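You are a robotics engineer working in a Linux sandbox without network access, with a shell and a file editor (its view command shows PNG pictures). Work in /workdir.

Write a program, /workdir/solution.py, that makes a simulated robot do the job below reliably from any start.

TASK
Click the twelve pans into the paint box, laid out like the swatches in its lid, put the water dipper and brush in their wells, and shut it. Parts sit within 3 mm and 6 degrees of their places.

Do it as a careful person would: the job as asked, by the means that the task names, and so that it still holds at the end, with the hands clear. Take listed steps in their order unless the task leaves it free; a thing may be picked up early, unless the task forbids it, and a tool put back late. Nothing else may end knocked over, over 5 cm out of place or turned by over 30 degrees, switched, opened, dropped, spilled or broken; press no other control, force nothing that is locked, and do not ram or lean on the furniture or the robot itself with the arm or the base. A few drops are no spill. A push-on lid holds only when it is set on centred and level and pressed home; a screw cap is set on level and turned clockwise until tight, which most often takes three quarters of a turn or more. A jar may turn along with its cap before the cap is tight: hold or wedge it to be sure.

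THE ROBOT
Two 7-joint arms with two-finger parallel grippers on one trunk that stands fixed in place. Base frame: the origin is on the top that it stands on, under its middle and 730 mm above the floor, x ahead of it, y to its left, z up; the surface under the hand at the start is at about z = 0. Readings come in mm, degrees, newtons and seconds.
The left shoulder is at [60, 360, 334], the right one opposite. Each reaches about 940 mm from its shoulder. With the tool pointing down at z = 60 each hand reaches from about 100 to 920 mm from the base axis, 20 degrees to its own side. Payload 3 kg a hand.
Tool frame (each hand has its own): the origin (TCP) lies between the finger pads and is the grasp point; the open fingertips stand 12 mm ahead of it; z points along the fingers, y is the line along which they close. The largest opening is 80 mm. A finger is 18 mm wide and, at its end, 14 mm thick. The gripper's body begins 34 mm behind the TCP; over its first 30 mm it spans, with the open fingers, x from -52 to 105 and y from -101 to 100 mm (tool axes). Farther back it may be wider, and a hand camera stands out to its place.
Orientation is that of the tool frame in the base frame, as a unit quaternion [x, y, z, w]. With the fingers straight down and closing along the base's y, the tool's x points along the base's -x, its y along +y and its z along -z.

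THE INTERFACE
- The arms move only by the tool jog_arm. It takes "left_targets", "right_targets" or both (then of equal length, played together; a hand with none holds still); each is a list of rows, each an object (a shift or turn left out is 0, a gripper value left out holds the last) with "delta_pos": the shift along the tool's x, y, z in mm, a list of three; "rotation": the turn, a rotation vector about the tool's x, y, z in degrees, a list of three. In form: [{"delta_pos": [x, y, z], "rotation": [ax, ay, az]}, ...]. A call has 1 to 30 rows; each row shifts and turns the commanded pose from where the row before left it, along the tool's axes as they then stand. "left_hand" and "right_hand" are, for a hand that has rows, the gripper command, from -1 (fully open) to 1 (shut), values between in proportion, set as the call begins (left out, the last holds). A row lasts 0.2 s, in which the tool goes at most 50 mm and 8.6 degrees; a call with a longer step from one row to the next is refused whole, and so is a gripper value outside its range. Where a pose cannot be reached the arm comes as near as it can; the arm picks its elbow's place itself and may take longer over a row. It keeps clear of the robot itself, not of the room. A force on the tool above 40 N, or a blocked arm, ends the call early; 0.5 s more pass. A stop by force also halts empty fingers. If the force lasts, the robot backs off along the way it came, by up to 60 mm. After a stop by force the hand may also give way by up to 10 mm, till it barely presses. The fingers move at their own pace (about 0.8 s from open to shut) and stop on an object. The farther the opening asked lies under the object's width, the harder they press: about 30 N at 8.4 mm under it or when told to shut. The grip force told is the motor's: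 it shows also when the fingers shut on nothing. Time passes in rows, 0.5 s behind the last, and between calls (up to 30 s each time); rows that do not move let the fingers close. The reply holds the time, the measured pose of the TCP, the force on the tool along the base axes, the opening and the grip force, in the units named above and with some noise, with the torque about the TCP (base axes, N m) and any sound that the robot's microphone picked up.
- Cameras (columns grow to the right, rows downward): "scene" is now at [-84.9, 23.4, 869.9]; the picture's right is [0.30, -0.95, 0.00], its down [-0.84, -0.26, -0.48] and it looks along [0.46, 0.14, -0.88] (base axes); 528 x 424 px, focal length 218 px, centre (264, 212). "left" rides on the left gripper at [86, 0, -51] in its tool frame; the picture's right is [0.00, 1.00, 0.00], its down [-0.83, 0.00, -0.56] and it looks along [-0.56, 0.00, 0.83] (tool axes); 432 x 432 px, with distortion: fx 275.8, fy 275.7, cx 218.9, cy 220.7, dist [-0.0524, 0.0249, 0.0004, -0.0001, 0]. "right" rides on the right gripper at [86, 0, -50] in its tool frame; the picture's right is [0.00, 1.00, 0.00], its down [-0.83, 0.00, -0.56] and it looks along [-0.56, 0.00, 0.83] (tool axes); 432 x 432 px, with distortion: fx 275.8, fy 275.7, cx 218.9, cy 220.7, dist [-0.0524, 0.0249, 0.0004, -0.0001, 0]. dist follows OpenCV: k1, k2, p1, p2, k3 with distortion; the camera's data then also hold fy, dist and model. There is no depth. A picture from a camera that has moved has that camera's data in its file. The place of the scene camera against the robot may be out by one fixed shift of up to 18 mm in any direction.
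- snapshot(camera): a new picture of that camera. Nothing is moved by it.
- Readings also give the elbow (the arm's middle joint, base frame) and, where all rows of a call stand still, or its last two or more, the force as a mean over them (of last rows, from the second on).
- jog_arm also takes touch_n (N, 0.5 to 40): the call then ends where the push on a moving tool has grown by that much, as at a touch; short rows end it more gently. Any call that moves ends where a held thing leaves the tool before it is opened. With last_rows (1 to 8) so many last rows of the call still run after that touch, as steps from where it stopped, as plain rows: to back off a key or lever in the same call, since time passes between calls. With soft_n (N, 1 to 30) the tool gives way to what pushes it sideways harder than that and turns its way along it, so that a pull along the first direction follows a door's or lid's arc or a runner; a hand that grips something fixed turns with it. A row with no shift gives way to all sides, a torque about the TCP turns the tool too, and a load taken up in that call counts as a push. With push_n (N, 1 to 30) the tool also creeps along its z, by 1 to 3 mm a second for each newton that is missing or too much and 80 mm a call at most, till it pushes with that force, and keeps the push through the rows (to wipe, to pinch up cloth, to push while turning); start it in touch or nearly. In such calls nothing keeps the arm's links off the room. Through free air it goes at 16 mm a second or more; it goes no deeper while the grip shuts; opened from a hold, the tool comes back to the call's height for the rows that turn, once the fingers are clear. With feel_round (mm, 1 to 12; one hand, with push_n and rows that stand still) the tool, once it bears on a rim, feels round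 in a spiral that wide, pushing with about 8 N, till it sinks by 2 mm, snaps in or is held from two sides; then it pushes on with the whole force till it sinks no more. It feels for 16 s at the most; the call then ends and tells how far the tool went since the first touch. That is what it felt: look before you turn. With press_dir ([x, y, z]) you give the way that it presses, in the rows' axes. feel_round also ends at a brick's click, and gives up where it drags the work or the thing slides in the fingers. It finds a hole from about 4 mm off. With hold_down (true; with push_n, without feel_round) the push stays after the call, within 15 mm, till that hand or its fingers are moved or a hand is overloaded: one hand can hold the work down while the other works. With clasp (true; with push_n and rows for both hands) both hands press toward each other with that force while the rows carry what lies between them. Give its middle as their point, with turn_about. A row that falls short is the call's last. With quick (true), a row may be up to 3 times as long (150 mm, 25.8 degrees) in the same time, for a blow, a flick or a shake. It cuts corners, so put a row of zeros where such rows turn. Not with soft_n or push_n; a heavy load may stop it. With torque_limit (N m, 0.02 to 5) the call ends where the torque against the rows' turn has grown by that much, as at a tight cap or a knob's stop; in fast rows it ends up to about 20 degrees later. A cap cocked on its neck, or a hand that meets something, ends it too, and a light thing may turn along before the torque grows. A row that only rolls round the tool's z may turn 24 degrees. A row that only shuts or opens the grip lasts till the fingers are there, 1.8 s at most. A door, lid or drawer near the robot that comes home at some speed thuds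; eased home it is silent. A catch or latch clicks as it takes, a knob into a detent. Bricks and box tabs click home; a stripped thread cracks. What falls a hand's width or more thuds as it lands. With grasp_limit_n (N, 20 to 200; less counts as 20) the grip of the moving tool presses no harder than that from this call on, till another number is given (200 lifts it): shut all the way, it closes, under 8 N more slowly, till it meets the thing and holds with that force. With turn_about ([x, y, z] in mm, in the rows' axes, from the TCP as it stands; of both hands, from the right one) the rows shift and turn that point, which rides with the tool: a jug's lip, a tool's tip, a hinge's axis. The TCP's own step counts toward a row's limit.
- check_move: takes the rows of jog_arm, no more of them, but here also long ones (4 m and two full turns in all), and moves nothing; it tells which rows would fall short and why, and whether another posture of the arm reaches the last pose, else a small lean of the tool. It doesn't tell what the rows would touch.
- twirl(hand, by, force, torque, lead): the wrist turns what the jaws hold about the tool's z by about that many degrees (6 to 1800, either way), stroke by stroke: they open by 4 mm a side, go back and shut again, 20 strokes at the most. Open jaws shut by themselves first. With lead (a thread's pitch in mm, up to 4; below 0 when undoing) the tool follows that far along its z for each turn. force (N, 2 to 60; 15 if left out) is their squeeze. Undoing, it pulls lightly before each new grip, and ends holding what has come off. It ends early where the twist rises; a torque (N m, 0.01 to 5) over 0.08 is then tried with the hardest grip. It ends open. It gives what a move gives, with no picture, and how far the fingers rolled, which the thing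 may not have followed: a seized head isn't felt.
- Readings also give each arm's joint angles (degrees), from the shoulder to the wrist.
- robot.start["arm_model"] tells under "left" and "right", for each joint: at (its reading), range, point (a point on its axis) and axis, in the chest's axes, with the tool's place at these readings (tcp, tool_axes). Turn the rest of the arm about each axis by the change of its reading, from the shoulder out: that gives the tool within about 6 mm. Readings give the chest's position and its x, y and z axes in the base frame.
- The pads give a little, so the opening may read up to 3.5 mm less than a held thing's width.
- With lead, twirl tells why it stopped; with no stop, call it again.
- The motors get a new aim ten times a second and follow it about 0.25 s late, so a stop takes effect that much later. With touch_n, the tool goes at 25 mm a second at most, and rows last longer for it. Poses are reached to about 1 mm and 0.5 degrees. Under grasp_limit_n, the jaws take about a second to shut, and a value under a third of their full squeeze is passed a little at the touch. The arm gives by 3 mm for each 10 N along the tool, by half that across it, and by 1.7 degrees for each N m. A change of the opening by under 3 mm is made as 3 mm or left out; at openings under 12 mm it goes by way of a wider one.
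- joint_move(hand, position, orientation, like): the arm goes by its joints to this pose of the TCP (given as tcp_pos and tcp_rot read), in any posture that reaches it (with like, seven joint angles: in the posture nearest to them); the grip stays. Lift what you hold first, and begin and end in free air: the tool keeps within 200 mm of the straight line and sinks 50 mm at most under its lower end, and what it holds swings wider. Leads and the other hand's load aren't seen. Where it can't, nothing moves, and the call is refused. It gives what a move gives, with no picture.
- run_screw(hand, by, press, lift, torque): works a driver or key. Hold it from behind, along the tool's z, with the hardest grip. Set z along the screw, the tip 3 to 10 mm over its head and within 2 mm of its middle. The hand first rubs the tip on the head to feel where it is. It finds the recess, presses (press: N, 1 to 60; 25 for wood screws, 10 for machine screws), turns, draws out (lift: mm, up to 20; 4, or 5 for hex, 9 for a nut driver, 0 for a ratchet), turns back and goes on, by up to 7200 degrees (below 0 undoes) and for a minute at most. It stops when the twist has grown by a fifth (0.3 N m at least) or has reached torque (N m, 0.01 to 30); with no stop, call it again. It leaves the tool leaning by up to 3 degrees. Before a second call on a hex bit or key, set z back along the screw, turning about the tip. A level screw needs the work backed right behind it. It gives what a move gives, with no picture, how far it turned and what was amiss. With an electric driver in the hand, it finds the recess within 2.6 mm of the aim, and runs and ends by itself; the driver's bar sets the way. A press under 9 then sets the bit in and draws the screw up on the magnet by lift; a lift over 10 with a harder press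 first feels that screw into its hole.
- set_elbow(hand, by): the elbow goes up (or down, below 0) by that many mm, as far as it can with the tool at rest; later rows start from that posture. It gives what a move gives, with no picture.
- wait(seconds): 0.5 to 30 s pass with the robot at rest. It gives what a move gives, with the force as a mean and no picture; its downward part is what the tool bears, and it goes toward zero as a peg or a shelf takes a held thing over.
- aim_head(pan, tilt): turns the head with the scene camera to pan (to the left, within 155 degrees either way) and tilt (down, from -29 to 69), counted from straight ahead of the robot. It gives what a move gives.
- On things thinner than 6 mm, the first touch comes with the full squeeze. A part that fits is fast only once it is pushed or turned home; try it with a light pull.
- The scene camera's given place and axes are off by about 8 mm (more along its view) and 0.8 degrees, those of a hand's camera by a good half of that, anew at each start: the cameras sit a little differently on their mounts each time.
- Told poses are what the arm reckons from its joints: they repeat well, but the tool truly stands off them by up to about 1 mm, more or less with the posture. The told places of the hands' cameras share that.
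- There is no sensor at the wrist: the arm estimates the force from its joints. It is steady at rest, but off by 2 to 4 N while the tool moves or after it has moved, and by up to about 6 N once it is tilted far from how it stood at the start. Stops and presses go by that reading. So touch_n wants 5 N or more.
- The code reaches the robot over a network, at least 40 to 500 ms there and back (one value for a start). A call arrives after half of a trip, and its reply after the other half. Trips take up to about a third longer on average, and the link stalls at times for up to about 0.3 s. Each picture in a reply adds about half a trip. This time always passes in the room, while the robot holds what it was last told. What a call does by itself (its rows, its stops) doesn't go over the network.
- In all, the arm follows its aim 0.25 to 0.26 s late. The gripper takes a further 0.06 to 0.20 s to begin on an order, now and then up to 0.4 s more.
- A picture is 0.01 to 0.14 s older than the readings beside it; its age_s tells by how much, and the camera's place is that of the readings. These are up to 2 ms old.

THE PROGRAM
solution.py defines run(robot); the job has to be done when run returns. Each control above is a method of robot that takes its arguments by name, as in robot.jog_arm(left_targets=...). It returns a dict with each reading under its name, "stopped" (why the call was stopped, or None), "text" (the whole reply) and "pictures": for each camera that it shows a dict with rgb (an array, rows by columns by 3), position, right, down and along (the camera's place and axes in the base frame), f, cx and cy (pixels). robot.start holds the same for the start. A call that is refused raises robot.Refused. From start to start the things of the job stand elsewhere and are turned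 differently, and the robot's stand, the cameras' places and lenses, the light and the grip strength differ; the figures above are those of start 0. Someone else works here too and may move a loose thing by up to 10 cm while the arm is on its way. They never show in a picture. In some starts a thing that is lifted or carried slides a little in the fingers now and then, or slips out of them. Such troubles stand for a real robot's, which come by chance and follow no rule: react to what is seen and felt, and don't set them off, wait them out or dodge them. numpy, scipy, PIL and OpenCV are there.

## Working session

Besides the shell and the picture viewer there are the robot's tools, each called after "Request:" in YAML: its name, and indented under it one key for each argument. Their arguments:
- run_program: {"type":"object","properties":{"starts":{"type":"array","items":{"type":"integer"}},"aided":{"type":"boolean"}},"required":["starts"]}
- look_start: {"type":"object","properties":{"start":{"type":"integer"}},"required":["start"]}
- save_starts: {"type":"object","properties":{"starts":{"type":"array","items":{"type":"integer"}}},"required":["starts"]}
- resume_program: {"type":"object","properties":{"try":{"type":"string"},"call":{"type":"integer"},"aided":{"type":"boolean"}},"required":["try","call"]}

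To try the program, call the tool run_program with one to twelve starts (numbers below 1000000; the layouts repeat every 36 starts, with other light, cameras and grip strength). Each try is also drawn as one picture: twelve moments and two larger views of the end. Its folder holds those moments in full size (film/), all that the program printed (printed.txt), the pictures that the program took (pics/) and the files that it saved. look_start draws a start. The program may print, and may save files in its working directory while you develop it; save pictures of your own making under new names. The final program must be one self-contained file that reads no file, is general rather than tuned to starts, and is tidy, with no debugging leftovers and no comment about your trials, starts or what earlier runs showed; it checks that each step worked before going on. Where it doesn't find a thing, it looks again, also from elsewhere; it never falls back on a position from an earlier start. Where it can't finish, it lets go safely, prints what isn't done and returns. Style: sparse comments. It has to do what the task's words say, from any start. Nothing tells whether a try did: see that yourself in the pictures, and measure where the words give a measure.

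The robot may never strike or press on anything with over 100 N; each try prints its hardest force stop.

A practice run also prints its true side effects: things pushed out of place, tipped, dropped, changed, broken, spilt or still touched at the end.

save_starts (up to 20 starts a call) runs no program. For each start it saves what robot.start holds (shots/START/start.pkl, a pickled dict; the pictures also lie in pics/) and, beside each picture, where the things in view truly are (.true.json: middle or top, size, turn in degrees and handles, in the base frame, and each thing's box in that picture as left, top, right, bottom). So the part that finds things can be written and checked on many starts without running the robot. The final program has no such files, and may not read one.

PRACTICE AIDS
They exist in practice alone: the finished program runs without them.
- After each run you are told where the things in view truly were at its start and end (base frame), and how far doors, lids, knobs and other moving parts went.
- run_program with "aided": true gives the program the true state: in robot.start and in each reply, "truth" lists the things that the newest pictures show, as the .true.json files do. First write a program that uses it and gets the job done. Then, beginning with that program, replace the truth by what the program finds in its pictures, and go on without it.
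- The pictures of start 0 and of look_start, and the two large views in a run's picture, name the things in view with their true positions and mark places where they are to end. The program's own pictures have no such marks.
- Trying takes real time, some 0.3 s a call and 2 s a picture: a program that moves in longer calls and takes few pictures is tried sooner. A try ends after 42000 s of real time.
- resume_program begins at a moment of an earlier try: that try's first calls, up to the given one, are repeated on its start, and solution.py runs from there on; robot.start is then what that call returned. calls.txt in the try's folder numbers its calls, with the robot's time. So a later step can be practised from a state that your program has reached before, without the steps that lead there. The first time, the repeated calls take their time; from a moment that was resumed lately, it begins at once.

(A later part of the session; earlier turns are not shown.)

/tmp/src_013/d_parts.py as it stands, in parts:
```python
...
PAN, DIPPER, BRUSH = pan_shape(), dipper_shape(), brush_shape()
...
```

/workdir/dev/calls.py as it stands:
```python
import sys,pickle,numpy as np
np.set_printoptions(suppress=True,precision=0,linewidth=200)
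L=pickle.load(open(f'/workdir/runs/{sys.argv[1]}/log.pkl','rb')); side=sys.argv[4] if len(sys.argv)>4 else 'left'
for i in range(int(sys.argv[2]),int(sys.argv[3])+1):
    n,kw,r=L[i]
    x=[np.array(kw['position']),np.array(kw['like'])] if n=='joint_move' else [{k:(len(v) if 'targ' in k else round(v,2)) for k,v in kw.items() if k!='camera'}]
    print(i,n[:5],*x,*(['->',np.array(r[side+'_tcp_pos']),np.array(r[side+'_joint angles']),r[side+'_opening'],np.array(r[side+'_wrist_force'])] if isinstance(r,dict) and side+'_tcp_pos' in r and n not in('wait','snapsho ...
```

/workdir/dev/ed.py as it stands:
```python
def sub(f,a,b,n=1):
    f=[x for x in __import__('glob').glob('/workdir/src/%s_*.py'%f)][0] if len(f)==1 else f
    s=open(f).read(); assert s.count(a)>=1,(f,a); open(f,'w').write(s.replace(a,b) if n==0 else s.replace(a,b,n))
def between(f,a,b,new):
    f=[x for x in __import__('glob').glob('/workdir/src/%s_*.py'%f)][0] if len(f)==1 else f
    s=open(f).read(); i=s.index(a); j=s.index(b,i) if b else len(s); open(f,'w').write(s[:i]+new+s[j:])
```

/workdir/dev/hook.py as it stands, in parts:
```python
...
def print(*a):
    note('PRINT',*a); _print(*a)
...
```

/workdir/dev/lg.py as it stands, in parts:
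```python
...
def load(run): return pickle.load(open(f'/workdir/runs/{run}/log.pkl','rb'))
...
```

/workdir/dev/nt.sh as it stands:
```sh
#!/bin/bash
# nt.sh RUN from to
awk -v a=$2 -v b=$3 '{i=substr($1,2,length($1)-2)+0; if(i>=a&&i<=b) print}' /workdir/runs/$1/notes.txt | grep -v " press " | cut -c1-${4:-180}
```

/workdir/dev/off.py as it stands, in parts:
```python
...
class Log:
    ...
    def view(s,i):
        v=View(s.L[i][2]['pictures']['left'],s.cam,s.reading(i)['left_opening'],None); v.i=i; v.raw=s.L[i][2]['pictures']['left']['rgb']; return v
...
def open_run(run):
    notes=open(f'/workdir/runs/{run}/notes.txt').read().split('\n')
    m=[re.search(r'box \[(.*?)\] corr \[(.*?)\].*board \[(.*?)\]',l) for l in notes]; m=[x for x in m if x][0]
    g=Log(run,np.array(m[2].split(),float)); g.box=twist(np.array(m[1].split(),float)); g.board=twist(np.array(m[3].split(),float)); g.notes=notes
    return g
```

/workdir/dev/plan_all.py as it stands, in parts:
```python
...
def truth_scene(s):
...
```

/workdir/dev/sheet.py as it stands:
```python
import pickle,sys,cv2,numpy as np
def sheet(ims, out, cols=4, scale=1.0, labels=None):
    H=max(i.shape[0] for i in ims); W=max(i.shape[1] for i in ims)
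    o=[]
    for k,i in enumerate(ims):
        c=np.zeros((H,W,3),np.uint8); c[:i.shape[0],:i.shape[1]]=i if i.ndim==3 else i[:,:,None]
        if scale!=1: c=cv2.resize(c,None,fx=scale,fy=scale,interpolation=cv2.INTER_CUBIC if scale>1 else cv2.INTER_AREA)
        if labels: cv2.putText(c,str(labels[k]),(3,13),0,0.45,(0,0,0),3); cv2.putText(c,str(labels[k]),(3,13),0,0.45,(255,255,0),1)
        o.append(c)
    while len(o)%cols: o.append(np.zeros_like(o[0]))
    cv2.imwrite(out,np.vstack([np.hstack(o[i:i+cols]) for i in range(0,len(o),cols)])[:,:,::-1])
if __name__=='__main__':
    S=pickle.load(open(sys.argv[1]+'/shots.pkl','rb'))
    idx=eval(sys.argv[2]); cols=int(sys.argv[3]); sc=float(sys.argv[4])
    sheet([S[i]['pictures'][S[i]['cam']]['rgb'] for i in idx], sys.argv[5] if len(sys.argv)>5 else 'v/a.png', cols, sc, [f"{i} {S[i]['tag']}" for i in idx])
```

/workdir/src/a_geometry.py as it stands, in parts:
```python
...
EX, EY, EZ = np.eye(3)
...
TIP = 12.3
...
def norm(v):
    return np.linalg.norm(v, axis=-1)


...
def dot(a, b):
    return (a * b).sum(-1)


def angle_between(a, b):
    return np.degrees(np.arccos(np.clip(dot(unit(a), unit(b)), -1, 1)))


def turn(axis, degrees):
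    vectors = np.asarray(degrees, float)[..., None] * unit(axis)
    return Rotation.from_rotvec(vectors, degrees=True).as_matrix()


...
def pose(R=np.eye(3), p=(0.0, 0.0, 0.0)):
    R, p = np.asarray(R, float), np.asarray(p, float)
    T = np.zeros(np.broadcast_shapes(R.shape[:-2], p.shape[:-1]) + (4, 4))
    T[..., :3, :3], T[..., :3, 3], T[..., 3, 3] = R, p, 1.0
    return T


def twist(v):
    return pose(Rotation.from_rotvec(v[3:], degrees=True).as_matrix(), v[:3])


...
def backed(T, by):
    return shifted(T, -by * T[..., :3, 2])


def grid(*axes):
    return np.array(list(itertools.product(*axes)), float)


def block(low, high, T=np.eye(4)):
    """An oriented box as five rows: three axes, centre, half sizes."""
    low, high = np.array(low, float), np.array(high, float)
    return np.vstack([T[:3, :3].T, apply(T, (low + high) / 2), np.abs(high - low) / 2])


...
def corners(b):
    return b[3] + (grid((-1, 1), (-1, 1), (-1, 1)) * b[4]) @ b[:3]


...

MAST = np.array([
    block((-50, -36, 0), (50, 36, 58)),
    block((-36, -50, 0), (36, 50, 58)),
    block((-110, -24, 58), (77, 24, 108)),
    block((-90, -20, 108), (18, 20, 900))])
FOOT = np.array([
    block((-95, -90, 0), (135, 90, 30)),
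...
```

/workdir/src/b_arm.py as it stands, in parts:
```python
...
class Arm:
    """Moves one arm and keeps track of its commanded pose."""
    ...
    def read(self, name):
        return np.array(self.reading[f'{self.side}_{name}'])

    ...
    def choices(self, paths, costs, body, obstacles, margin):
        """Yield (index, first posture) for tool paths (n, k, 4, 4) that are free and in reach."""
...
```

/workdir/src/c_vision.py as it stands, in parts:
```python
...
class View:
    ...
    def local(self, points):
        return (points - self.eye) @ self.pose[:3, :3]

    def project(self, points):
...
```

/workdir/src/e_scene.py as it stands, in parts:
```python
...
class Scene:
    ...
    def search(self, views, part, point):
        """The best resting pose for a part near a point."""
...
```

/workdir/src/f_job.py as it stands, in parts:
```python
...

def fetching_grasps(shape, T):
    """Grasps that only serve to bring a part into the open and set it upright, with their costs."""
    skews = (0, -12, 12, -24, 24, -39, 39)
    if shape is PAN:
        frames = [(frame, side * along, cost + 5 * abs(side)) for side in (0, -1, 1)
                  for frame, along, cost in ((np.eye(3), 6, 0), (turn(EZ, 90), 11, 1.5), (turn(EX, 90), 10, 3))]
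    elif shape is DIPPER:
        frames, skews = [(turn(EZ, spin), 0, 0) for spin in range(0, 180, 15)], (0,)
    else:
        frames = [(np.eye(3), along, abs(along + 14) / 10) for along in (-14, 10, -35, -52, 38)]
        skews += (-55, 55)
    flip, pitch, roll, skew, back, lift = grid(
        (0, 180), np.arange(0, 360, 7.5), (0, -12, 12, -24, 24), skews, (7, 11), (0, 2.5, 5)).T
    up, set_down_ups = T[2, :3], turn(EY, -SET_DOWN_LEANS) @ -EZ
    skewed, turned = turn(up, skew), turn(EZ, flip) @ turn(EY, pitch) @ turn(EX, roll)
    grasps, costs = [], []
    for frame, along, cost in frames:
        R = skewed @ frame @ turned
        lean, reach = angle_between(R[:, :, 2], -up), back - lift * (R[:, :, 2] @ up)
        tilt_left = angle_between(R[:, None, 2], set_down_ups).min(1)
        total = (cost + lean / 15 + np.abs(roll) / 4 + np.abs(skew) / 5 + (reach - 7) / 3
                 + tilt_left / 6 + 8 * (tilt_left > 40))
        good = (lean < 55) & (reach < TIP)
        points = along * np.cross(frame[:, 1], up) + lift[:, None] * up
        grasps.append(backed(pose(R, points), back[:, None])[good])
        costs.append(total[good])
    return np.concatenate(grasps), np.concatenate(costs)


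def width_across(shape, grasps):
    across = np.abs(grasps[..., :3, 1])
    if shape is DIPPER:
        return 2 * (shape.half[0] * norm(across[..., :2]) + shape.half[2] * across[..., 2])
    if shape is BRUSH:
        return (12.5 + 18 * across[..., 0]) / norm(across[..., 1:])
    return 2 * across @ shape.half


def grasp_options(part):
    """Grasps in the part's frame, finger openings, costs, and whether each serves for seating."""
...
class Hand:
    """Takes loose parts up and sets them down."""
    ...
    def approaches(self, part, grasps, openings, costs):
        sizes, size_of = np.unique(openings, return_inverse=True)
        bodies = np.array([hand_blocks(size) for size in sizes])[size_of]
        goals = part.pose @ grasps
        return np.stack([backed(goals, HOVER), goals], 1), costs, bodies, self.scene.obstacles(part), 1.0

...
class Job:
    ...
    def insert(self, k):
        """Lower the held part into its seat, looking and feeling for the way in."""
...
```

```bash
cd /workdir && cat > /tmp/m1.py <<'E'
import sys; sys.path.insert(0,'/workdir/dev')
from off import *
g=open_run('016_start1'); ims=[]
for i in (541,546,556):
    v=g.view(i); im=cv2.resize(v.raw,None,fx=2,fy=2,interpolation=cv2.INTER_CUBIC)
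    im=(255*(im/255.)**0.6).astype(np.uint8)
    for b in MAST[:3]:
        C=corners(b)
        for a in range(8):
            for c in range(a+1,8):
                if bin(a^c).count('1')==1:
                    P=np.linspace(C[a],C[c],30); ok=v.local(P)[:,2]>20
                    for p in v.project(P)[ok]:
                        if np.abs(p).max()<600: cv2.circle(im,tuple((2*p+0.5).astype(int).tolist()),1,(255,255,0),-1)
    for z,col in ((0,(255,0,0)),):
        P=np.c_[50*np.cos(np.linspace(0,6.3,100)),50*np.sin(np.linspace(0,6.3,100)),np.full(100,z)]
        for p in v.project(P):
            if np.abs(p).max()<600: cv2.circle(im,tuple((2*p+0.5).astype(int).tolist()),1,col,-1)
    ims.append(im[:560,:640])
sheet(ims,'v/a.png',3,0.9,[541,546,556])
E
python3 /tmp/m1.py; cat src/d_parts.py | sed -n 1,110p
```

```text
# The parts

OUTLINE, CREASE, RIM, PAINT = range(4)
# evidence grows with the length of edge that is borne out; match is the share on the worst side
Fit = collections.namedtuple('Fit', 'pose evidence match')


class Shape:
    """A part's bounds and edges; each edge is (start, end, face normal, face normal, kind)."""

    def __init__(self, name, half, edges, attitudes):
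        self.name, self.half, self.attitudes = name, np.array(half), attitudes
        rows, kinds = [], []
        for start, end, first, second, kind in edges:
            n = int(np.ceil(norm(end - start) / 4))
            rows += [(start + (end - start) * (i + 0.5) / n, (end - start) / n, first, second)
                     for i in range(n)]
            kinds += [kind] * n
        self.points, self.spans, self.first, self.second = np.swapaxes(rows, 0, 1)
        self.kinds = np.array(kinds)

    def block(self, T, grow=0.0):
        return block(-self.half - grow, self.half + grow, T)

    def depth(self, R):
        """How far the part reaches below its centre."""
        return np.abs(R[..., 2, :]) @ self.half

    def edges(self, T, eye):
        """Points, spans, outward directions and how plainly each edge should show."""
        Rt, p = np.swapaxes(T[..., :3, :3], -1, -2), T[..., None, :3, 3]
        sight = unit((eye - p) @ T[..., :3, :3] - self.points)
        a, b = dot(sight, self.first), dot(sight, self.second)
        crease = (self.kinds == CREASE) & (a > 0.15) & (b > 0.15)
        weight = np.where(self.kinds == PAINT, a > 0.25, (a * b < 0) + 0.5 * crease)
        outward = self.second + self.first * (self.kinds != PAINT)[:, None]
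        return self.points @ Rt + p, self.spans @ Rt, outward @ Rt, weight


def attitudes(yaws, *leans):
    return np.concatenate([turn(EZ, yaws) @ turn(axis, lean) for axis, lean in leans])


def pan_shape(shaded=False):
    """In the hand's shade only the side that faces the camera is brighter than the paint."""
    x, y, top, foot, edges = 9.5, 15.0, 5.9, -5.7, []
    for out, reach, side in ((EX, x, y), (-EX, x, y), (EY, y, x), (-EY, y, x)):
        along = np.cross(EZ, out)
        for inset, z, face, kind in ((0, top, EZ, OUTLINE if shaded else RIM), (0, foot, -EZ, CREASE),
                                     (1.15, top, out if shaded else EZ, PAINT)):
            middle, half = out * (reach - inset) + z * EZ, along * (side - 1 - inset)
            edges.append((middle - half, middle + half, face, out, kind))
        corner = out * reach + along * side
        edges.append((corner - 5 * EZ, corner + 5 * EZ, out, along, CREASE))
    leans = [(EY, a) for a in (20, 38, 56, 74, 90)] + [(EX, a) for a in (18, 35, 90)]
    leans += [(EY + s * k * EX, a) for s in (-1, 1) for k, a in ((1, 24), (0.4, 35), (0.2, 55))]
    level = attitudes(np.arange(0, 180, 7.5), (EY, 0), (EY, 180))
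    return Shape('pan', (x, y, 6.5), edges,
                 np.concatenate([level, attitudes(np.arange(0, 360, 10.0), *leans)]))


def turned_edges(axis, across, sides, profile, rings):
    """Edges of a body of revolution: profile is (from, radius, to, radius), a ring (at, radius, face, kind)."""
    spokes = turn(axis, np.arange(sides + 1) * 360 / sides) @ across
    facets = unit(spokes[:-1] + spokes[1:])
    edges = []
    for i, (spoke, facet) in enumerate(zip(spokes, facets)):
        for a, ra, b, rb in profile:
            slope = axis * (ra - rb) / (b - a)
            edges.append((a * axis + ra * spoke, b * axis + rb * spoke,
                          unit(facet + slope), unit(facets[i - 1] + slope), OUTLINE))
        for at, r, face, kind in rings:
            edges.append((at * axis + r * spoke, at * axis + r * spokes[i + 1],
                          face * axis if face else facet, facet, kind))
    return edges


def dipper_shape():
    rings = ((8.5, 17.0, 1, CREASE), (8.5, 15.6, 1, PAINT), (-7.5, 17.0, -1, CREASE))
    leans = attitudes(np.arange(0, 360, 20.0), (EY, 20), (EY, 90))
    return Shape('dipper', (17.0, 17.0, 8.5), turned_edges(EZ, EX, 24, [(-7, 17, 8, 17)], rings),
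                 np.concatenate([attitudes([0.0], (EY, 0), (EY, 180)), leans]))


def brush_shape():
    profile = ((-75, 2.7, -61, 6), (-61, 6, 20, 6), (20, 6, 29, 4.5),
               (53.5, 3.2, 60, 4.1), (60, 4.1, 67, 2.9), (67, 2.9, 75, 0.3))
    rings = ((-75, 2.7, -1, CREASE), (29, 4.4, 0, CREASE), (53.5, 3.2, 0, CREASE))
    return Shape('brush', (75.0, 6.35, 5.5), turned_edges(EX, EY, 12, profile, rings),
                 attitudes(np.arange(0, 360, 1.5), (EY, 0)))


PAN, DIPPER, BRUSH = pan_shape(), dipper_shape(), brush_shape()
HELD_PAN = pan_shape(shaded=True)
HANDLE = grid(np.linspace(-58, 18, 20), (-2, 2), [4])
PAINT_PATCH = grid(np.linspace(-5, 5, 5), np.linspace(-10, 10, 9), [6.5])


def rate(view, shape, poses, shifts, occluders):
    """How well the picture's edges bear out each pose at each shift."""
    centre = poses[:, :3, 3].mean(0)
    frame, distance = swing(EZ, view.eye - centre), norm(view.eye - centre)

    def flat(points):
        c = (points - view.eye) @ frame
        return c[..., :2] * -distance / c[..., 2:]

    points, spans, outward, weight = shape.edges(poses, view.eye)
    at, moved = flat(points), np.round(flat(centre + shifts)).astype(int)
    n = int(np.abs(at).max() + np.abs(moved).max()) + 3
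```

View /workdir/v/a.png

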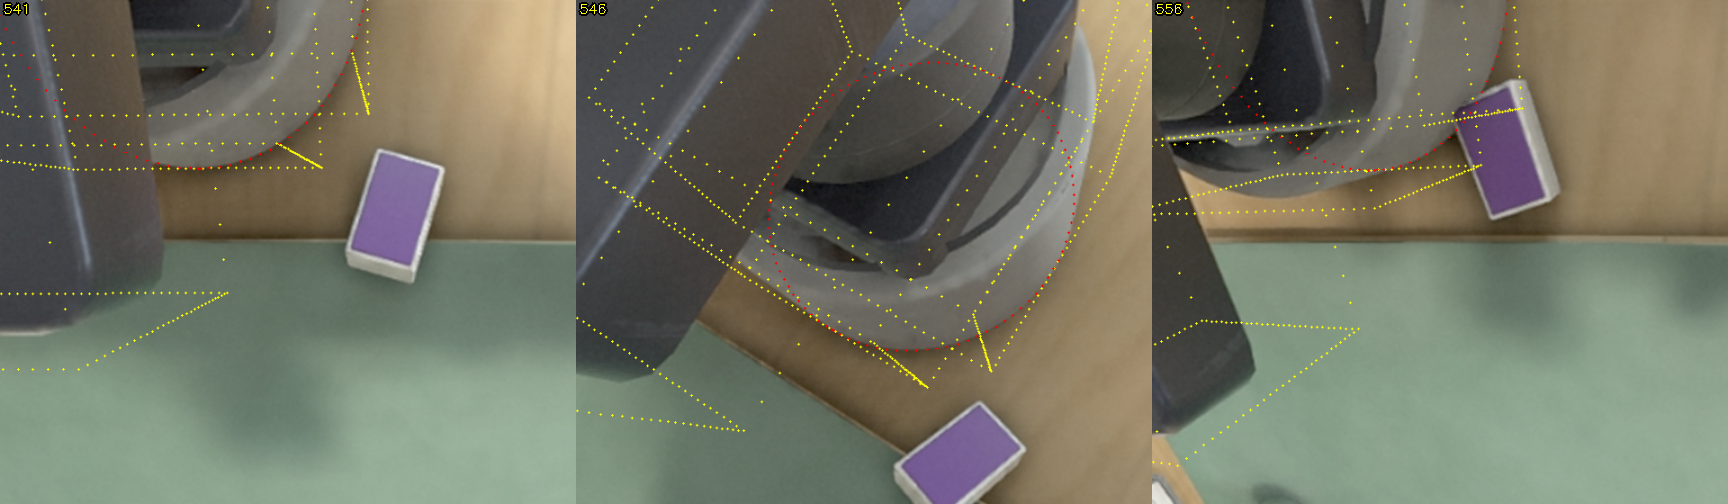

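```bash
cd /workdir && cat > /tmp/e.py <<'E'
import sys; sys.path.insert(0,'/workdir/dev')
from ed import *
between('a','MAST = np.array([','FOOT = np','''MAST = np.array([
    *(block((-50, -21, 0), (50, 21, 58), pose(turn(EZ, a))) for a in range(0, 180, 45)),
    block((-110, -24, 58), (77, 24, 108)),
    block((-90, -20, 108), (18, 20, 900))])
''')
sub('f','def fetching_grasps(shape, T):','''def bite(shape, grasps, across):
    """The share of the pads that has two opposite faces of a box-shaped part between them."""
    pads = grid(np.arange(-7.5, 8, 3), [0], np.arange(-1, 11, 2.2))
    points, closing = grasps[:, None, :3, 3] + pads @ np.swapaxes(grasps[:, :3, :3], 1, 2), grasps[:, None, :3, 1]
    inside = True
    for face in np.array([-1, 1]) * dot(np.abs(across), shape.half):
        met = points + closing * ((face - points @ across) / (closing @ across))[..., None]
        inside = inside & (np.abs(met) < shape.half + 0.01).all(-1)
    return inside.mean(1)


def fetching_grasps(shape, T):''')
between('f','        good = (lean < 55)','def width_across','''        points = along * np.cross(frame[:, 1], up) + lift[:, None] * up
        good = (lean < 55) & (reach < TIP)
        tools, total = backed(pose(R, points), back[:, None])[good], total[good]
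        share = bite(shape, tools, frame[:, 1]) if shape is PAN else np.ones(len(tools))
        grasps.append(tools[share > 0.12])
        costs.append((total + 8 * np.maximum(0.5 - share, 0))[share > 0.12])
    return np.concatenate(grasps), np.concatenate(costs)


''')
sub('f','cost + 5 * abs(side)','cost + 3 * abs(side)')
E
python3 /tmp/e.py
cat > dev/plan_all2.py <<'E'
import sys; sys.path.insert(0,'/workdir/dev')
from plan_all import *
for s in eval(sys.argv[1]):
    sc=truth_scene(s); out=[]; t0=time.time()
    H=[Hand(sc,sc.arm),Hand(sc,Arm(sc.arm.robot,'right',sc.obstacles))]
    for p in sorted(sc.parts,key=lambda p:((PAN,DIPPER,BRUSH).index(p.shape),norm(p.pose[:3,3]-sc.box[:3,3]))):
        G,O,C,D=grasp_options(p); txt=''
        for h in H:
            r=next(h.arm.choices(*h.approaches(p,G,O,C)),None)
            if r is None: txt+=' %s:none'%h.arm.side[0]; continue
            if C[r[0]]<37 and h is H[0]: break
            txt+=' %s:c%.0f l%.0f'%(h.arm.side[0],C[r[0]]-30,angle_between((p.pose@G[r[0]])[:3,2],-EZ))
        if txt: out.append('%s %s t%d%s'%(p.name[:6],p.pose[:2,3].round().astype(int),p.tilt,txt))
        sc.parts.remove(p)
    print(s,'%.0fs'%(time.time()-t0),' | '.join(out))
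E
(timeout 500 python3 -u dev/plan_all2.py 'range(0,36,2)' > /tmp/p0.txt 2>&1 &  timeout 500 python3 -u dev/plan_all2.py 'range(1,36,2)' > /tmp/p1.txt 2>&1; wait); cat /tmp/p0.txt /tmp/p1.txt | sort -n
```

```text
0 6s red pa [222 334] t0 l:none r:none | purple [ 85 193] t90 l:c8 l45 r:c6 l15
1 8s red pa [115 235] t0 l:c8 l45 r:c3 l8 | purple [64 57] t25 l:none r:none
2 4s waterc [862 -39] t0 l:c16 l30 r:c3 l23
3 4s gray p [866 190] t90 l:c20 l14 r:none
4 4s 
5 4s 
6 7s teal p [67 96] t29 l:none r:c11 l32
7 4s 
8 4s 
9 4s gray p [913 182] t23 l:c11 l46 r:none
10 4s beige  [890  72] t0 l:c8 l45 r:none
11 5s teal p [ 56 134] t90 l:c32 l37 r:c30 l23
12 4s 
13 4s 
14 4s waterc [865 -46] t0 l:none r:c6 l30
15 4s gray p [904 183] t31 l:c16 l31 r:none | waterc [835 -37] t0 l:c15 l30 r:c2 l15
16 4s 
17 4s waterc [843 -86] t0 l:c7 l23 r:c6 l23
18 4s 
19 4s beige  [926 246] t90 l:c38 l37 r:none
20 4s waterc [879 -12] t0 l:c7 l23 r:c17 l30
21 4s 
22 5s red pa [127 154] t0 l:c8 l45 r:c-30 l0
23 3s 
24 5s orange [164 180] t24 l:c14 l29 r:c8 l6
25 4s gray p [909 110] t0 l:c8 l45 r:none | waterc [855 -25] t0 l:c8 l23 r:c8 l23
26 4s 
27 5s orange [ 71 103] t0 l:c9 l8 r:c3 l7
28 4s beige  [849 197] t90 l:c20 l14 r:none | waterc [799 -85] t0 l:c9 l23 r:c-30 l0
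29 4s 
30 4s 
31 4s 
32 3s waterc [782 -45] t0 l:c9 l30 r:c-28 l0
33 5s 
34 5s waterc [782 -24] t0 l:c13 l15 r:c7 l22
35 4s waterc [862 -14] t0 l:none r:c10 l15
```

```bash
cd /workdir && python3 dev/calls.py 016_start2 555 575 | cut -c1-200; python3 - <<'E'
import pickle,numpy as np,glob
np.set_printoptions(suppress=True,precision=0,linewidth=200)
st=pickle.load(open('/workdir/shots/1/start.pkl','rb')); print(st['arm_model']['left']['range'])
for f in sorted(glob.glob('/workdir/runs/01[2-6]*/log.pkl')):
    L=pickle.load(open(f,'rb')); last={}
    for i,(n,kw,r) in enumerate(L):
        if n=='joint_move':
            q=np.array(kw['like']); s=kw['hand']
            if isinstance(r,str) or abs(q[4])>115 or abs(last[s][4])>115: print(f[14:25],i,s[0],np.array(last[s]),q,r[:30] if isinstance(r,str) else np.array(r[s+'_joint angles']))
        if isinstance(r,dict) and 'left_joint angles' in r: last={s:r[s+'_joint angles'] for s in('left','right')}
E
```

```text
555 joint [195. 116.  75.] [ 48.   8.  12. 154.  -1.  53.   2.] -> [195. 116.  76.] [ 46.   8.  14. 154.  -2.  52.   2.] 79.9 [0. 0. 2.]
556 wait {'seconds': 0.5}
557 snaps {}
558 jog_a {'left_targets': 1} -> [200. 107.  75.] [ 46.  10.  14. 152.  -2.  53.   3.] 79.9 [-0. -0.  1.]
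559 joint [188.  98.  75.] [ -8. -52. 101. 163.  68.  49. -90.]
560 joint [144.  29. 166.] [ 19. -21.  58. 157.  33.  51. -44.] -> [144.  30. 165.] [ 18. -21.  58. 157.  33.  51. -44.] 79.9 [1. 1. 0.]
561 joint [188.  98.  75.] [ -8. -52. 101. 163.  68.  49. -90.]
562 joint [148.  42. 137.] [  5. -37.  80. 160.  50.  50. -67.] -> [148.  43. 138.] [  5. -38.  80. 160.  52.  51. -69.] 79.9 [ 0. -0. -0.]
563 joint [188.  98.  75.] [ -8. -52. 101. 163.  68.  49. -90.]
564 joint [190.  81. 105.] [ -5. -56.  94. 161.  64.  56.  91.]
565 joint [166.  58. 124.] [ -0. -47.  87. 160.  58.  54.  11.] -> [166.  58. 124.] [ -0. -47.  87. 160.  57.  53.  12.] 79.9 [-2. -1. -1.]
566 joint [190.  81. 105.] [ -5. -56.  94. 161.  64.  56.  91.]
567 joint [177.  68. 115.] [ -2. -52.  91. 160.  60.  55.  51.]
568 joint [172.  62. 119.] [ -1. -49.  89. 160.  59.  54.  32.] -> [172.  62. 119.] [ -1. -49.  89. 160.  59.  53.  32.] 79.9 [-0. -0.  1.]
569 joint [177.  68. 115.] [ -2. -52.  91. 160.  60.  55.  51.]
570 joint [165. 136.  61.] [ 70.   0.  -2. 170. -35.  30. -15.] -> [166. 136.  61.] [ 62.   0.   7. 170. -36.  30. -14.] 79.9 [-0. -0.  1.]
571 check {'left_targets': 2}
572 jog_a {'left_targets': 2, 'left_hand': -0.12} -> [165. 136.  61.] [ 62.   0.   7. 170. -36.  30. -14.] 45.1 [-1. -1.  1.]
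573 wait {'seconds': 0.5}
574 snaps {}
575 jog_a {'left_targets': 1} -> [167. 141.  46.] [ 61.   4.   5. 169. -42.  27. -10.] 45.1 [-2. -1.  0.]
[[-164.0, 164.0], [-99.0, 99.0], [-164.0, 164.0], [6.0, 174.0], [-164.0, 164.0], [-33.0, 179.0], [-209.0, 119.0]]
012_start2/ 2 l [ 12.  22.  41. 143. 143. -25.  96.] [ 16.  16.   3. 144.   9.  19.   5.] it found no way there; nothing
012_start2/ 3 l [ 12.  22.  41. 143. 143. -25.  96.] [ 12.  21.  37. 143. 126. -19.  84.] [ 12.  21.  37. 143. 126. -20.  85.]
012_start2/ 4 l [ 12.  21.  37. 143. 126. -20.  85.] [ 13.  21.  32. 143. 110. -14.  73.] [ 13.  20.  32. 144. 109. -14.  74.]
013_start1/ 38 l [ 15.  66.   8.  61.  16. 118.  22.] [ -1.  19.   9. 160. 128.  66.  -1.] [ -0.  19.   8. 160. 128.  67.  -1.]
013_start1/ 42 l [ -3.   8.   6. 167. 122.  66.   4.] [ 65.  30.  -6. 118. -43.  74. -33.] [ 63.  30.  -4. 118. -43.  75. -33.]
013_start1/ 463 l [ 65.  -6.  10. 167.  32.  26.  46.] [ 111.   -7.  -16.  167.  134.    6. -178.] [ 103.   -7.   -7.  167.  132.    6. -175.]
013_start1/ 473 l [ 108.    5.  -15.  164.  147.   14. -192.] [  41.    9.   13.  154.   29.   33. -151.] [  41.    9.   14.  154.   29.   33. -152.]
013_start2/ 360 l [ 23.   6.   4. 160.  -3.  49.  -1.] [  55.   11.  -49.  166. -128.  -10. -205.] [  48.   11.  -40.  164. -137.  -10. -194.]
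013_start2/ 367 l [  64.   10.  -52.  163. -146.  -14. -181.] [ 56.   8.   5. 154.  -0.  53.   1.] [ 57.   8.   3. 154.   0.  53.   1.]
014_start14 451 l [ 27.   5.   5. 163.   1.  46.   1.] [  8.   9.  41. 167. 136.  -8. 115.] [ 11.   9.  38. 167. 138.  -8. 112.]
014_start14 461 l [ -4.   6.  44. 163. 161. -13.  81.] [ 39.   7.  -1. 162.   2.  15.   6.] it found no way there; nothing
014_start14 462 l [ -4.   6.  44. 163. 161. -13.  81.] [ 17.   6.  21. 163.  81.   1.  43.] it found no way there; nothing
014_start14 463 l [ -4.   6.  44. 163. 161. -13.  81.] [  7.   6.  33. 163. 121.  -6.  62.] [  4.   6.  36. 163. 120.  -6.  64.]
014_start14 464 l [  4.   6.  36. 163. 120.  -6.  64.] [ 17.   6.  21. 163.  81.   1.  43.] [ 15.   6.  24. 163.  82.   0.  43.]
015_start0/ 672 r [ 40.  55.  45.  79. -24.  62.  86.] [ -3. -40.   2. 122.   1.  98.  -1.] it found no way there; nothing
015_start0/ 816 r [ 42.  43.  33. 107. -16.  20. -35.] [ 38.  49.  42.  99. -36.  34. -20.] it found no way there; nothing
015_start0/ 817 r [ 42.  43.  33. 107. -16.  20. -35.] [ 38.  49.  42.  99. -36.  34. -20.] it found no way there; nothing
015_start0/ 829 r [ 42.  43.  33. 107. -15.  20. -36.] [ 38.  49.  42.  99. -36.  34. -20.] it found no way there; nothing
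015_start0/ 830 r [ 42.  43.  33. 107. -15.  20. -36.] [ 38.  49.  42.  99. -36.  34. -20.] it found no way there; nothing
015_start15 590 l [ 52.   4.   3. 164.  -4.  46.  -2.] [ 41.  10.  23. 165. 147.  -7. 114.] it found no way there; nothing
015_start15 592 l [ 50.   7.   9. 164.  73.  20.  56.] [ 41.  10.  23. 165. 147.  -7. 114.] it found no way there; nothing
015_start15 594 l [ 45.   8.  17. 165. 110.   6.  85.] [ 41.  10.  23. 165. 147.  -7. 114.] it found no way there; nothing
015_start15 595 l [ 45.   8.  17. 165. 110.   6.  85.] [ 43.   9.  20. 165. 129.  -0. 100.] [ 45.   9.  19. 165. 128.  -0. 102.]
015_start15 596 l [ 45.   9.  19. 165. 128.  -0. 102.] [ 41.  10.  23. 165. 147.  -7. 114.] it found no way there; nothing
015_start15 597 l [ 45.   9.  19. 165. 128.  -0. 102.] [ 38.   9.  26. 165. 149.  -8. 112.] it found no way there; nothing
015_start15 598 l [ 45.   9.  19. 165. 128.  -0. 102.] [ 37.   9.  27. 165. 150.  -8. 111.] it found no way there; nothing
015_start15 599 l [ 45.   9.  19. 165. 128.  -0. 102.] [ 56.   8.   2. 164. -12.  45.  -2.] [ 54.   8.   4. 164. -13.  46.  -2.]
015_start19 587 l [ 38.   8.  12. 157.  -9.  49.  -1.] [  27.    5.    4.  166. -140.   -2.  -53.] [  29.    5.    2.  166. -139.   -2.  -53.]
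015_start19 596 l [  29.    4.    2.  167. -138.   -2.  -54.] [ 51.   8.  -5. 158. -16.  21. -29.] [ 47.   8.  -1. 158. -17.  21. -28.]
015_start35 452 l [ 14.  11.  12. 155.  -6.  49.   2.] [  18.    5.  -11.  169. -124.    1.  -41.] [  15.    5.   -8.  169. -123.    2.  -42.]
015_start35 461 l [  16.    5.   -9.  169. -123.    2.  -42.] [ 39.   9.  -0. 157.  -8.  23. -14.] [ 34.   9.   4. 157. -10.  23. -12.]
015_start35 621 l [ 31.   7.   2. 162.   2.  45.   2.] [ -32.   10.   41.  168. -151.   -1.  -93.] it found no way there; nothing
015_start35 623 l [  1.   8.  20. 165. -74.  22. -45.] [ -32.   10.   41.  168. -151.   -1.  -93.] it found no way there; nothing
015_start35 625 l [ -14.    9.   29.  167. -114.   10.  -68.] [ -32.   10.   41.  168. -151.   -1.  -93.] it found no way there; nothing
015_start35 626 l [ -14.    9.   29.  167. -114.   10.  -68.] [ -23.    9.   35.  168. -132.    5.  -81.] [ -21.    9.   33.  167. -134.    4.  -79.]
015_start35 627 l [ -21.    9.   33.  167. -134.    4.  -79.] [ -32.   10.   41.  168. -151.   -1.  -93.] it found no way there; nothing
015_start35 628 l [ -21.    9.   33.  167. -134.    4.  -79.] [ -33.    9.   41.  169. -151.   -1.  -93.] it found no way there; nothing
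016_start2/ 559 l [ 46.  10.  14. 152.  -2.  53.   3.] [ -8. -52. 101. 163.  68.  49. -90.] it found no way there; nothing
016_start2/ 561 l [ 18. -21.  58. 157.  33.  51. -44.] [ -8. -52. 101. 163.  68.  49. -90.] it found no way there; nothing
016_start2/ 563 l [  5. -38.  80. 160.  52.  51. -69.] [ -8. -52. 101. 163.  68.  49. -90.] it found no way there; nothing
016_start2/ 564 l [  5. -38.  80. 160.  52.  51. -69.] [ -5. -56.  94. 161.  64.  56.  91.] it found no way there; nothing
016_start2/ 566 l [ -0. -47.  87. 160.  57.  53.  12.] [ -5. -56.  94. 161.  64.  56.  91.] it found no way there; nothing
016_start2/ 567 l [ -0. -47.  87. 160.  57.  53.  12.] [ -2. -52.  91. 160.  60.  55.  51.] it found no way there; nothing
016_start2/ 569 l [ -1. -49.  89. 160.  59.  53.  32.] [ -2. -52.  91. 160.  60.  55.  51.] it found no way there; nothing
```

```bash
cd /workdir && cat > /tmp/b1.py <<'E'
import sys; sys.path.insert(0,'/workdir/dev')
from off import *
for f in sorted(glob.glob('/workdir/runs/01[3-9]*/notes.txt')):
    L=open(f).read().split('\n'); st=None
    for i,l in enumerate(L):
        if 'STOW' in l: st=l
        if 'FETCH' in l and 'STOW pan' in st:
            G=twist(np.array(re.search(r'FETCH \[(.*?)\]',l)[1].split(),float))
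            k=np.argmax(np.abs(G[:3,1])); b=bite(PAN,G[None],np.eye(3)[k])[0]
            gr=[x for x in L[i:i+12] if 'gripped' in x]
            print(f[14:25],st.split('[')[2][:22],'axis',k,'skew %.0f bite %.2f'%(np.degrees(np.arccos(abs(G[k,1]))),b),re.search(r'cost \S+ lean \S+',l)[0],gr[0].split('[')[1][6:] if gr else '')
E
python3 /tmp/b1.py
```

```text
013_start1/ 575.2  184.18  11.17]  axis 0 skew 0 bite 0.50 cost 34.77 lean 21.57  gripped 18.20 19.00 
013_start1/ 115.19 100.91  14.86]  axis 1 skew 0 bite 0.50 cost 33.83 lean 30.00  gripped 29.30 30.00 
013_start1/ 64.08 57.54 12.7 ] 5 t axis 1 skew 29 bite 0.06 cost 44.02 lean 24.49  gripped 34.20 36.44 
013_start1/ 114.49 235.5    6.72]  axis 0 skew 12 bite 0.50 cost 44.08 lean 45.00  gripped 18.20 24.82 
013_start1/ 245.8   62.81  19.09]  axis 1 skew 0 bite 0.44 cost 36.70 lean 13.94  gripped 30.40 30.00 
013_start1/ 245.15  20.67  17.36]  axis 1 skew 0 bite 0.75 cost 35.25 lean 22.50  gripped 29.30 30.00 
013_start2/ 719.98 178.24  12.8 ]  axis 0 skew 0 bite 0.67 cost 33.41 lean 12.77 gripped 18.40 19.00 
013_start2/ 711.12 307.11   6.53]  axis 1 skew 12 bite 0.33 cost 35.48 lean 22.50  gripped 29.40 33.29 
013_start2/ 284.01 145.64  14.15]  axis 1 skew 0 bite 0.64 cost 31.81 lean 15.00  gripped 29.20 30.00 
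013_start2/ 174.21 152.69  14.1 ]  axis 1 skew 0 bite 0.50 cost 33.08 lean 22.50  gripped 29.20 30.00 
013_start2/ 850.68 235.29   6.1 ]  axis 1 skew 0 bite 0.64 cost 31.80 lean 15.00  gripped 29.20 30.00 
013_start2/ 896.77  92.49  14.37]  axis 0 skew 0 bite 0.42 cost 35.57 lean 37.50  gripped 18.40 19.00 
013_start2/ 151.41 261.32   6.3 ]  axis 1 skew 39 bite 0.00 cost 41.98 lean 44.99  gripped 34.00 35.27 
014_start0/ 290.73 146.47  14.02]  axis 0 skew 0 bite 0.64 cost 33.31 lean 15.00 gripped 18.40 19.00 
014_start0/ 199.78 102.26  13.87]  axis 1 skew 0 bite 0.53 cost 32.33 lean 14.99  gripped 29.20 30.00 
014_start0/  85.49 192.04   9.61]  axis 1 skew 39 bite 0.00 cost 67.99 lean 37.50  gripped 29.20 31.50 
014_start0/ 241.7   54.92  17.56]  axis 1 skew 0 bite 0.69 cost 36.75 lean 7.50  gripped 29.40 30.00 
014_start0/ 113.81  97.02  14.22]  axis 1 skew 12 bite 0.42 cost 34.21 lean 15.01  gripped 29.20 33.30 
014_start14 721.42 253.31   6.35]  axis 1 skew 0 bite 0.64 cost 31.80 lean 15.00  gripped 29.40 30.00 
014_start14 224.8  131.01  13.9 ]  axis 1 skew 0 bite 0.53 cost 32.33 lean 15.00  gripped 29.20 30.00 
014_start14 906.46 118.93  14.27]  axis 1 skew 0 bite 0.47 cost 34.18 lean 44.99  gripped 29.40 30.00 
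015_start0/ 199.72 102.48  14.08]  axis 1 skew 0 bite 0.64 cost 31.80 lean 14.99 gripped 29.20 30.00 
015_start0/  85.24 191.89   9.59]  axis 1 skew 12 bite 0.33 cost 57.34 lean 37.49  gripped 30.60 32.05 
015_start0/ 272.69  56.01  17.44]  axis 1 skew 0 bite 0.75 cost 35.25 lean 22.50  gripped 29.40 30.00 
015_start0/ 113.64  97.05  14.32]  axis 1 skew 12 bite 0.42 cost 34.21 lean 15.01  gripped 29.40 33.30 
015_start15 319.77 294.79   6.33]  axis 1 skew 0 bite 0.61 cost 31.58 lean 7.50 gripped 29.10 30.00 
015_start15 729.73 188.69  10.59]  axis 1 skew 0 bite 0.53 cost 32.00 lean 9.99  gripped 29.30 30.00 
015_start15 839.61 101.47  14.22]  axis 0 skew 0 bite 0.64 cost 33.30 lean 15.00  gripped 18.20 19.00 
015_start15 899.67 196.95   9.56]  axis 1 skew 24 bite 0.00 cost 48.96 lean 45.00  gripped 30.80 32.69 
015_start15 174.67 218.25   6.64]  axis 1 skew 0 bite 0.42 cost 34.07 lean 37.50  gripped 29.30 30.00 
015_start19 836.96 236.09  10.25]  axis 0 skew 0 bite 0.53 cost 33.77 lean 13.98  gripped 17.90 19.00 
015_start19 235.4  147.18  13.61]  axis 1 skew 0 bite 0.53 cost 32.33 lean 14.99  gripped 28.90 30.00 
015_start19 926.16 245.21   9.71]  axis 2 skew 24 bite 0.31 cost 66.34 lean 45.00  gripped 12.20 24.08 
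015_start19 355.02 135.87  23.01]  axis 0 skew 0 bite 0.69 cost 38.25 lean 7.50  gripped 19.00 19.00 
015_start19 329.48 381.46   6.3 ]  axis 1 skew 0 bite 0.64 cost 31.80 lean 15.00  gripped 29.10 30.00 
015_start19 211.53 195.2   13.95]  axis 1 skew 0 bite 0.61 cost 31.58 lean 7.50  gripped 29.10 30.00 
015_start35 751.48 233.75  12.1 ]  axis 1 skew 0 bite 0.47 cost 32.72 lean 16.86  gripped 29.30 30.00 
015_start35 306.   194.73  14.73]  axis 1 skew 0 bite 0.64 cost 31.80 lean 15.00  gripped 29.30 30.00 
015_start35 888.29 104.    14.14]  axis 0 skew 0 bite 0.50 cost 35.68 lean 45.00  gripped 18.20 19.00 
015_start35 267.94 268.16   6.58]  axis 0 skew 0 bite 0.61 cost 33.08 lean 7.50  gripped 18.20 19.00 
015_start35 916.52 153.39  14.08]  axis 0 skew 0 bite 0.42 cost 35.57 lean 37.50  gripped 18.20 19.00 
015_start35 216.25 164.6   14.87]  axis 0 skew 0 bite 0.64 cost 33.31 lean 15.00  gripped 18.20 19.00 
015_start35 217.36 256.81   6.67]  axis 1 skew 0 bite 0.50 cost 33.83 lean 30.00  gripped 29.30 30.00 
016_start0/ 199.77 102.35  14.14]  axis 1 skew 0 bite 0.64 cost 31.80 lean 14.99  gripped 29.20 30.00 
016_start0/  85.43 191.79   9.52]  axis 1 skew 12 bite 0.33 cost 57.34 lean 37.49  gripped 30.60 32.05 
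016_start0/ 242.75  25.93  17.53]  axis 1 skew 0 bite 0.75 cost 35.25 lean 22.50  gripped 29.20 30.00 
016_start0/ 113.87  97.06  14.05]  axis 0 skew 0 bite 0.42 cost 35.57 lean 37.50  gripped 18.40 19.00 
016_start0/ 222.37 334.46   6.42]  axis 1 skew 12 bite 0.36 cost 36.98 lean 45.00  gripped 29.20 33.29 
016_start1/ 760.84  96.08  14.39]  axis 0 skew 0 bite 0.83 cost 32.00 lean 0.01  gripped 18.20 19.00 
016_start1/ 115.18 100.95  14.55]  axis 1 skew 0 bite 0.44 cost 33.94 lean 30.00  gripped 29.30 30.00 
016_start1/ 114.71 235.56   6.35]  axis 0 skew 12 bite 0.17 cost 42.97 lean 37.50  gripped 18.20 24.82 
016_start1/ 63.8  57.35 11.8 ] 3 t axis 1 skew 43 bite 0.00 cost 47.85 lean 41.56  gripped 0.00 36.29 
016_start11 527.79  56.23  24.11]  axis 0 skew 0 bite 0.50 cost 33.34 lean 0.16  gripped 18.20 19.00 
016_start11 579.9  141.21  14.22]  axis 0 skew 0 bite 0.61 cost 33.08 lean 7.50  gripped 18.20 19.00 
016_start11 201.56 219.36   6.56]  axis 1 skew 0 bite 0.42 cost 34.07 lean 37.50  gripped 29.20 30.00 
016_start11 105.94  83.37  14.24]  axis 1 skew 0 bite 0.42 cost 34.07 lean 37.49  gripped 29.40 30.00 
016_start11 204.83 305.7    6.44]  axis 1 skew 0 bite 0.47 cost 34.18 lean 44.99  gripped 29.40 30.00 
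016_start11  56.54 133.95   9.52]  axis 1 skew 0 bite 0.53 cost 57.18 lean 44.99  gripped 29.20 30.00 
016_start11 239.73  54.79  17.52]  axis 1 skew 0 bite 0.69 cost 36.75 lean 7.50  gripped 29.40 30.00 
016_start2/ 720.14 178.3   13.01]  axis 0 skew 0 bite 0.67 cost 33.42 lean 12.85  gripped 18.40 19.00 
016_start2/ 711.46 307.14   6.64]  axis 1 skew 12 bite 0.33 cost 35.48 lean 22.50  gripped 29.40 33.29 
016_start2/ 850.83 235.23   6.03]  axis 1 skew 0 bite 0.64 cost 31.80 lean 15.00  gripped 29.20 30.00 
016_start2/ 244.32 278.03   6.51]  axis 1 skew 0 bite 0.47 cost 34.18 lean 44.99  gripped 29.40 30.00 
016_start2/ 174.18 152.92  14.15]  axis 1 skew 0 bite 0.50 cost 33.08 lean 22.50  gripped 29.20 30.00 
016_start2/ 896.61  92.55  14.32]  axis 0 skew 0 bite 0.42 cost 35.57 lean 37.50  gripped 18.40 19.00 
```

```bash
cd /workdir && cat > /tmp/b2.py <<'E'
import sys; sys.path.insert(0,'/workdir/dev')
from off import *
def bite2(shape, grasps, across):
    pads = grid(np.arange(-7.5, 8, 3), [0], np.arange(-1, 11, 2.2))
    points, closing = grasps[:, None, :3, 3] + pads @ np.swapaxes(grasps[:, :3, :3], 1, 2), grasps[:, None, :3, 1]
    out=0
    for face in np.array([-1, 1]) * dot(np.abs(across), shape.half):
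        met = points + closing * ((face - points @ across) / (closing @ across))[..., None]
        out=np.maximum(out,(np.abs(met)-shape.half).max(-1))
    return np.sort(out[0])[:8], np.clip(1-out/5,0,1).mean()
for f in sorted(glob.glob('/workdir/runs/01[3-9]*/notes.txt')):
    L=open(f).read().split('\n'); st=None
    for i,l in enumerate(L):
        if 'STOW' in l: st=l
        if 'FETCH' in l and 'STOW pan' in st:
            G=twist(np.array(re.search(r'FETCH \[(.*?)\]',l)[1].split(),float))
            k=np.argmax(np.abs(G[:3,1])); b=bite(PAN,G[None],np.eye(3)[k])[0]
            gr=[x for x in L[i:i+12] if 'gripped' in x]
            if b<0.4: print(f[14:25],'axis',k,'skew %.0f bite %.2f'%(np.degrees(np.arccos(abs(G[k,1]))),b),*bite2(PAN,G[None],np.eye(3)[k]),gr[0].split('[')[1][6:] if gr else '')
E
python3 /tmp/b2.py; dev/nt.sh 016_start11 95 280 200 | grep -v "track box\|above\|hover\| top " | cut -c1-200
```

```text
013_start1/ axis 1 skew 29 bite 0.06 [0.   0.   0.69 1.28 1.77 1.79 2.38 2.85] 0.1996383365017284  gripped 34.20 36.44 
013_start2/ axis 1 skew 12 bite 0.33 [0. 0. 0. 0. 0. 0. 0. 0.] 0.6271905950678431  gripped 29.40 33.29 
013_start2/ axis 1 skew 39 bite 0.00 [2.74 3.28 4.01 4.01 4.23 4.56 4.74 5.29] 0.04127107900333572  gripped 34.00 35.27 
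014_start0/ axis 1 skew 39 bite 0.00 [5.72 5.96 6.34 6.67 6.91 7.06 7.3  7.44] 0.0  gripped 29.20 31.50 
015_start0/ axis 1 skew 12 bite 0.33 [0. 0. 0. 0. 0. 0. 0. 0.] 0.6587398868779492  gripped 30.60 32.05 
015_start15 axis 1 skew 24 bite 0.00 [0.37 0.61 1.45 2.07 2.31 2.69 3.16 3.78] 0.13505088464212733  gripped 30.80 32.69 
015_start19 axis 2 skew 24 bite 0.31 [0. 0. 0. 0. 0. 0. 0. 0.] 0.556129074287752  gripped 12.20 24.08 
016_start0/ axis 1 skew 12 bite 0.33 [0. 0. 0. 0. 0. 0. 0. 0.] 0.6587398868779492  gripped 30.60 32.05 
016_start0/ axis 1 skew 12 bite 0.36 [0. 0. 0. 0. 0. 0. 0. 0.] 0.5967629801956928  gripped 29.20 33.29 
016_start1/ axis 0 skew 12 bite 0.17 [0.   0.   0.   0.   0.   0.   0.11 0.52] 0.4265089606625029  gripped 18.20 24.82 
016_start1/ axis 1 skew 43 bite 0.00 [4.59 4.78 5.54 5.82 6.01 6.52 6.71 7.42] 0.003493938841551269  gripped 0.00 36.29 
016_start2/ axis 1 skew 12 bite 0.33 [0. 0. 0. 0. 0. 0. 0. 0.] 0.6271905950678431  gripped 29.40 33.29 
[95] grasp left direct [  0.   0.  12.   0. 180.   0.] cost 0.00 lean 0.01 [ 22.1  12.9  -2.6 155.1   2.8  11.9  10.3]
[101]   gripped 29.20 30.00 [-0.27 -0.02 -0.27]
[108]   held [  0.07   0.   -11.75  -0.01   0.27   0.03] slide [ 0.01 -0.13  0.25] [-0.03  0.11  0.15] [30.96 29.14  6.65]
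[109]    call jog_arm ['stopped in row 4 (left hand): the held thing left the tool; the commanded pose is now the measured one']
[109] PRINT Trying again: the part slipped out of the fingers.
[115]   place pan [309.91 161.62  14.43] tilt 0 ev 287 m 0.71 1 3
[124]   place pan [671.84 115.05  14.44] tilt 0 ev 302 m 0.77 1 3
[124]   place pan [309.91 161.71  14.34] tilt 0 ev 346 m 0.69 2 3
[124]   place pan [337.05 231.18   6.73] tilt 0 ev 330 m 0.74 2 3
[134] tray [(array([457.,  56.,  24.]), 162, np.float64(0.67)), (array([457.,  56.,  24.]), 160, np.float64(0.67)), (array([434., 106.,  25.]), 94, np.float64(0.59)), (array([422., 165.,  12.]), 70, n
[134]   place pan [457.25  56.21  24.29] tilt 0 ev 162 m 0.67 3 0
[145]   place pan [457.41  56.47  24.27] tilt 0 ev 361 m 0.75 3 3
[145] STOW pan 3 0.00 [457.41  56.47  24.27] 6 t 245.90
[147] grasp left direct [  0.   0.  12.   0. 180.   0.] cost 0.00 lean 0.15 [ 30.8  20.    5.9 136.7  -5.   23.5  39.7]
[153]   gripped 29.20 30.00 [-0.24  0.14  0.21]
[159]   held [ -0.03   0.   -12.18   0.05  -0.21   0.02] slide [ 0.01 -0.06 -0.2 ] [-0.03 -0.04  0.17] [39.68 29.53  8.73]
[166]   touch [-0.47  0.14  1.07] [-1.2  0.7 -0.8]
[175]    call jog_arm ['heard: snap']
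[180]   seated 3 [-0.03  0.04 -0.08  0.32  0.09 -0.31] [54.47  0.5 ]
[184]   place pan [309.93 161.29  14.57] tilt 0 ev 273 m 0.72 1 3
[184]   place pan [336.88 231.07   6.48] tilt 0 ev 297 m 0.78 1 3
[184] STOW pan 0 0.00 [309.93 161.29  14.57] 7 t 294.10
[186] grasp left direct [  0.   0.  12. 180.  -0.   0.] cost 0.00 lean 0.01 [ 38.1   3.4   0.2 169.3  -1.6   7.2   7.4]
[192]   gripped 29.20 30.00 [ 0.2  -0.54 -0.21]
[198] PRINT Trying again: the part slipped out of the fingers.
[199]    call jog_arm ['stopped in row 1 (left hand): the held thing left the tool; the commanded pose is now the measured one']
[204]   place pan [671.94 115.08  14.35] tilt 0 ev 317 m 0.80 1 3
[213]   place brush [685.07 -54.32  13.73] tilt 0 ev 186 m 0.54 1 2
[213]   place pan [671.95 115.04  14.31] tilt 0 ev 279 m 0.73 1 3
[213]   place pan [571.1  249.89   6.78] tilt 0 ev 258 m 0.70 1 3
[213]   place pan [336.81 230.92   6.83] tilt 0 ev 276 m 0.65 2 3
[222] tray [(array([528.,  56.,  24.]), 173, np.float64(0.74)), (array([528.,  56.,  25.]), 167, np.float64(0.71)), (array([528.,  56.,  24.]), 111, np.float64(0.65)), (array([528.,  56.,  24.]), 111,
[222]   place pan [528.19  55.85  23.9 ] tilt 0 ev 112 m 0.65 2 0
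[231]   place pan [672.03 114.84  14.22] tilt 0 ev 230 m 0.63 1 3
[231]   place pan [527.79  56.23  24.11] tilt 0 ev 299 m 0.73 3 2
[231] STOW pan 0 0.00 [527.79  56.23  24.11] 5 t 392.70
[234] grasp left FETCH [  -0.     -0.     11.   -127.28  127.28    0.  ] cost 33.34 lean 0.16 [ 24.9  26.8   7.7 124.7  -7.7  29.2 -51.3]
[240]   gripped 18.20 19.00 [ 0.03 -0.59 -0.07]
[245] set down [240.    25.    15.23] lean -3.00 tilt 2.80
[253]   place dipper [161.78 -43.77  16.42] tilt 0 ev 104 m 0.46 1 1
[253]   place pan [240.39  25.53  14.52] tilt 0 ev 107 m 0.87 1 0
[253] STOW pan 0 0.00 [240.39  25.53  14.52] 6 t 424.60
[255] grasp left direct [  0.   0.  12. 180.  -0.   0.] cost 0.00 lean 0.00 [ 64.1   9.3  -2.1 158.8   0.7  12.   31.1]
[261]   gripped 29.20 30.00 [ 0.27 -0.21  0.09]
[268]   held [ -0.43   0.   -12.46  -0.     0.34 179.8 ] slide [ 0.01 -0.04 -0.05] [-0.    0.09 -0.04] [47.05 47.05  9.17]
[274]   touch [-0.09 -0.23  0.76] [ 0.   1.2 -0.5]
```

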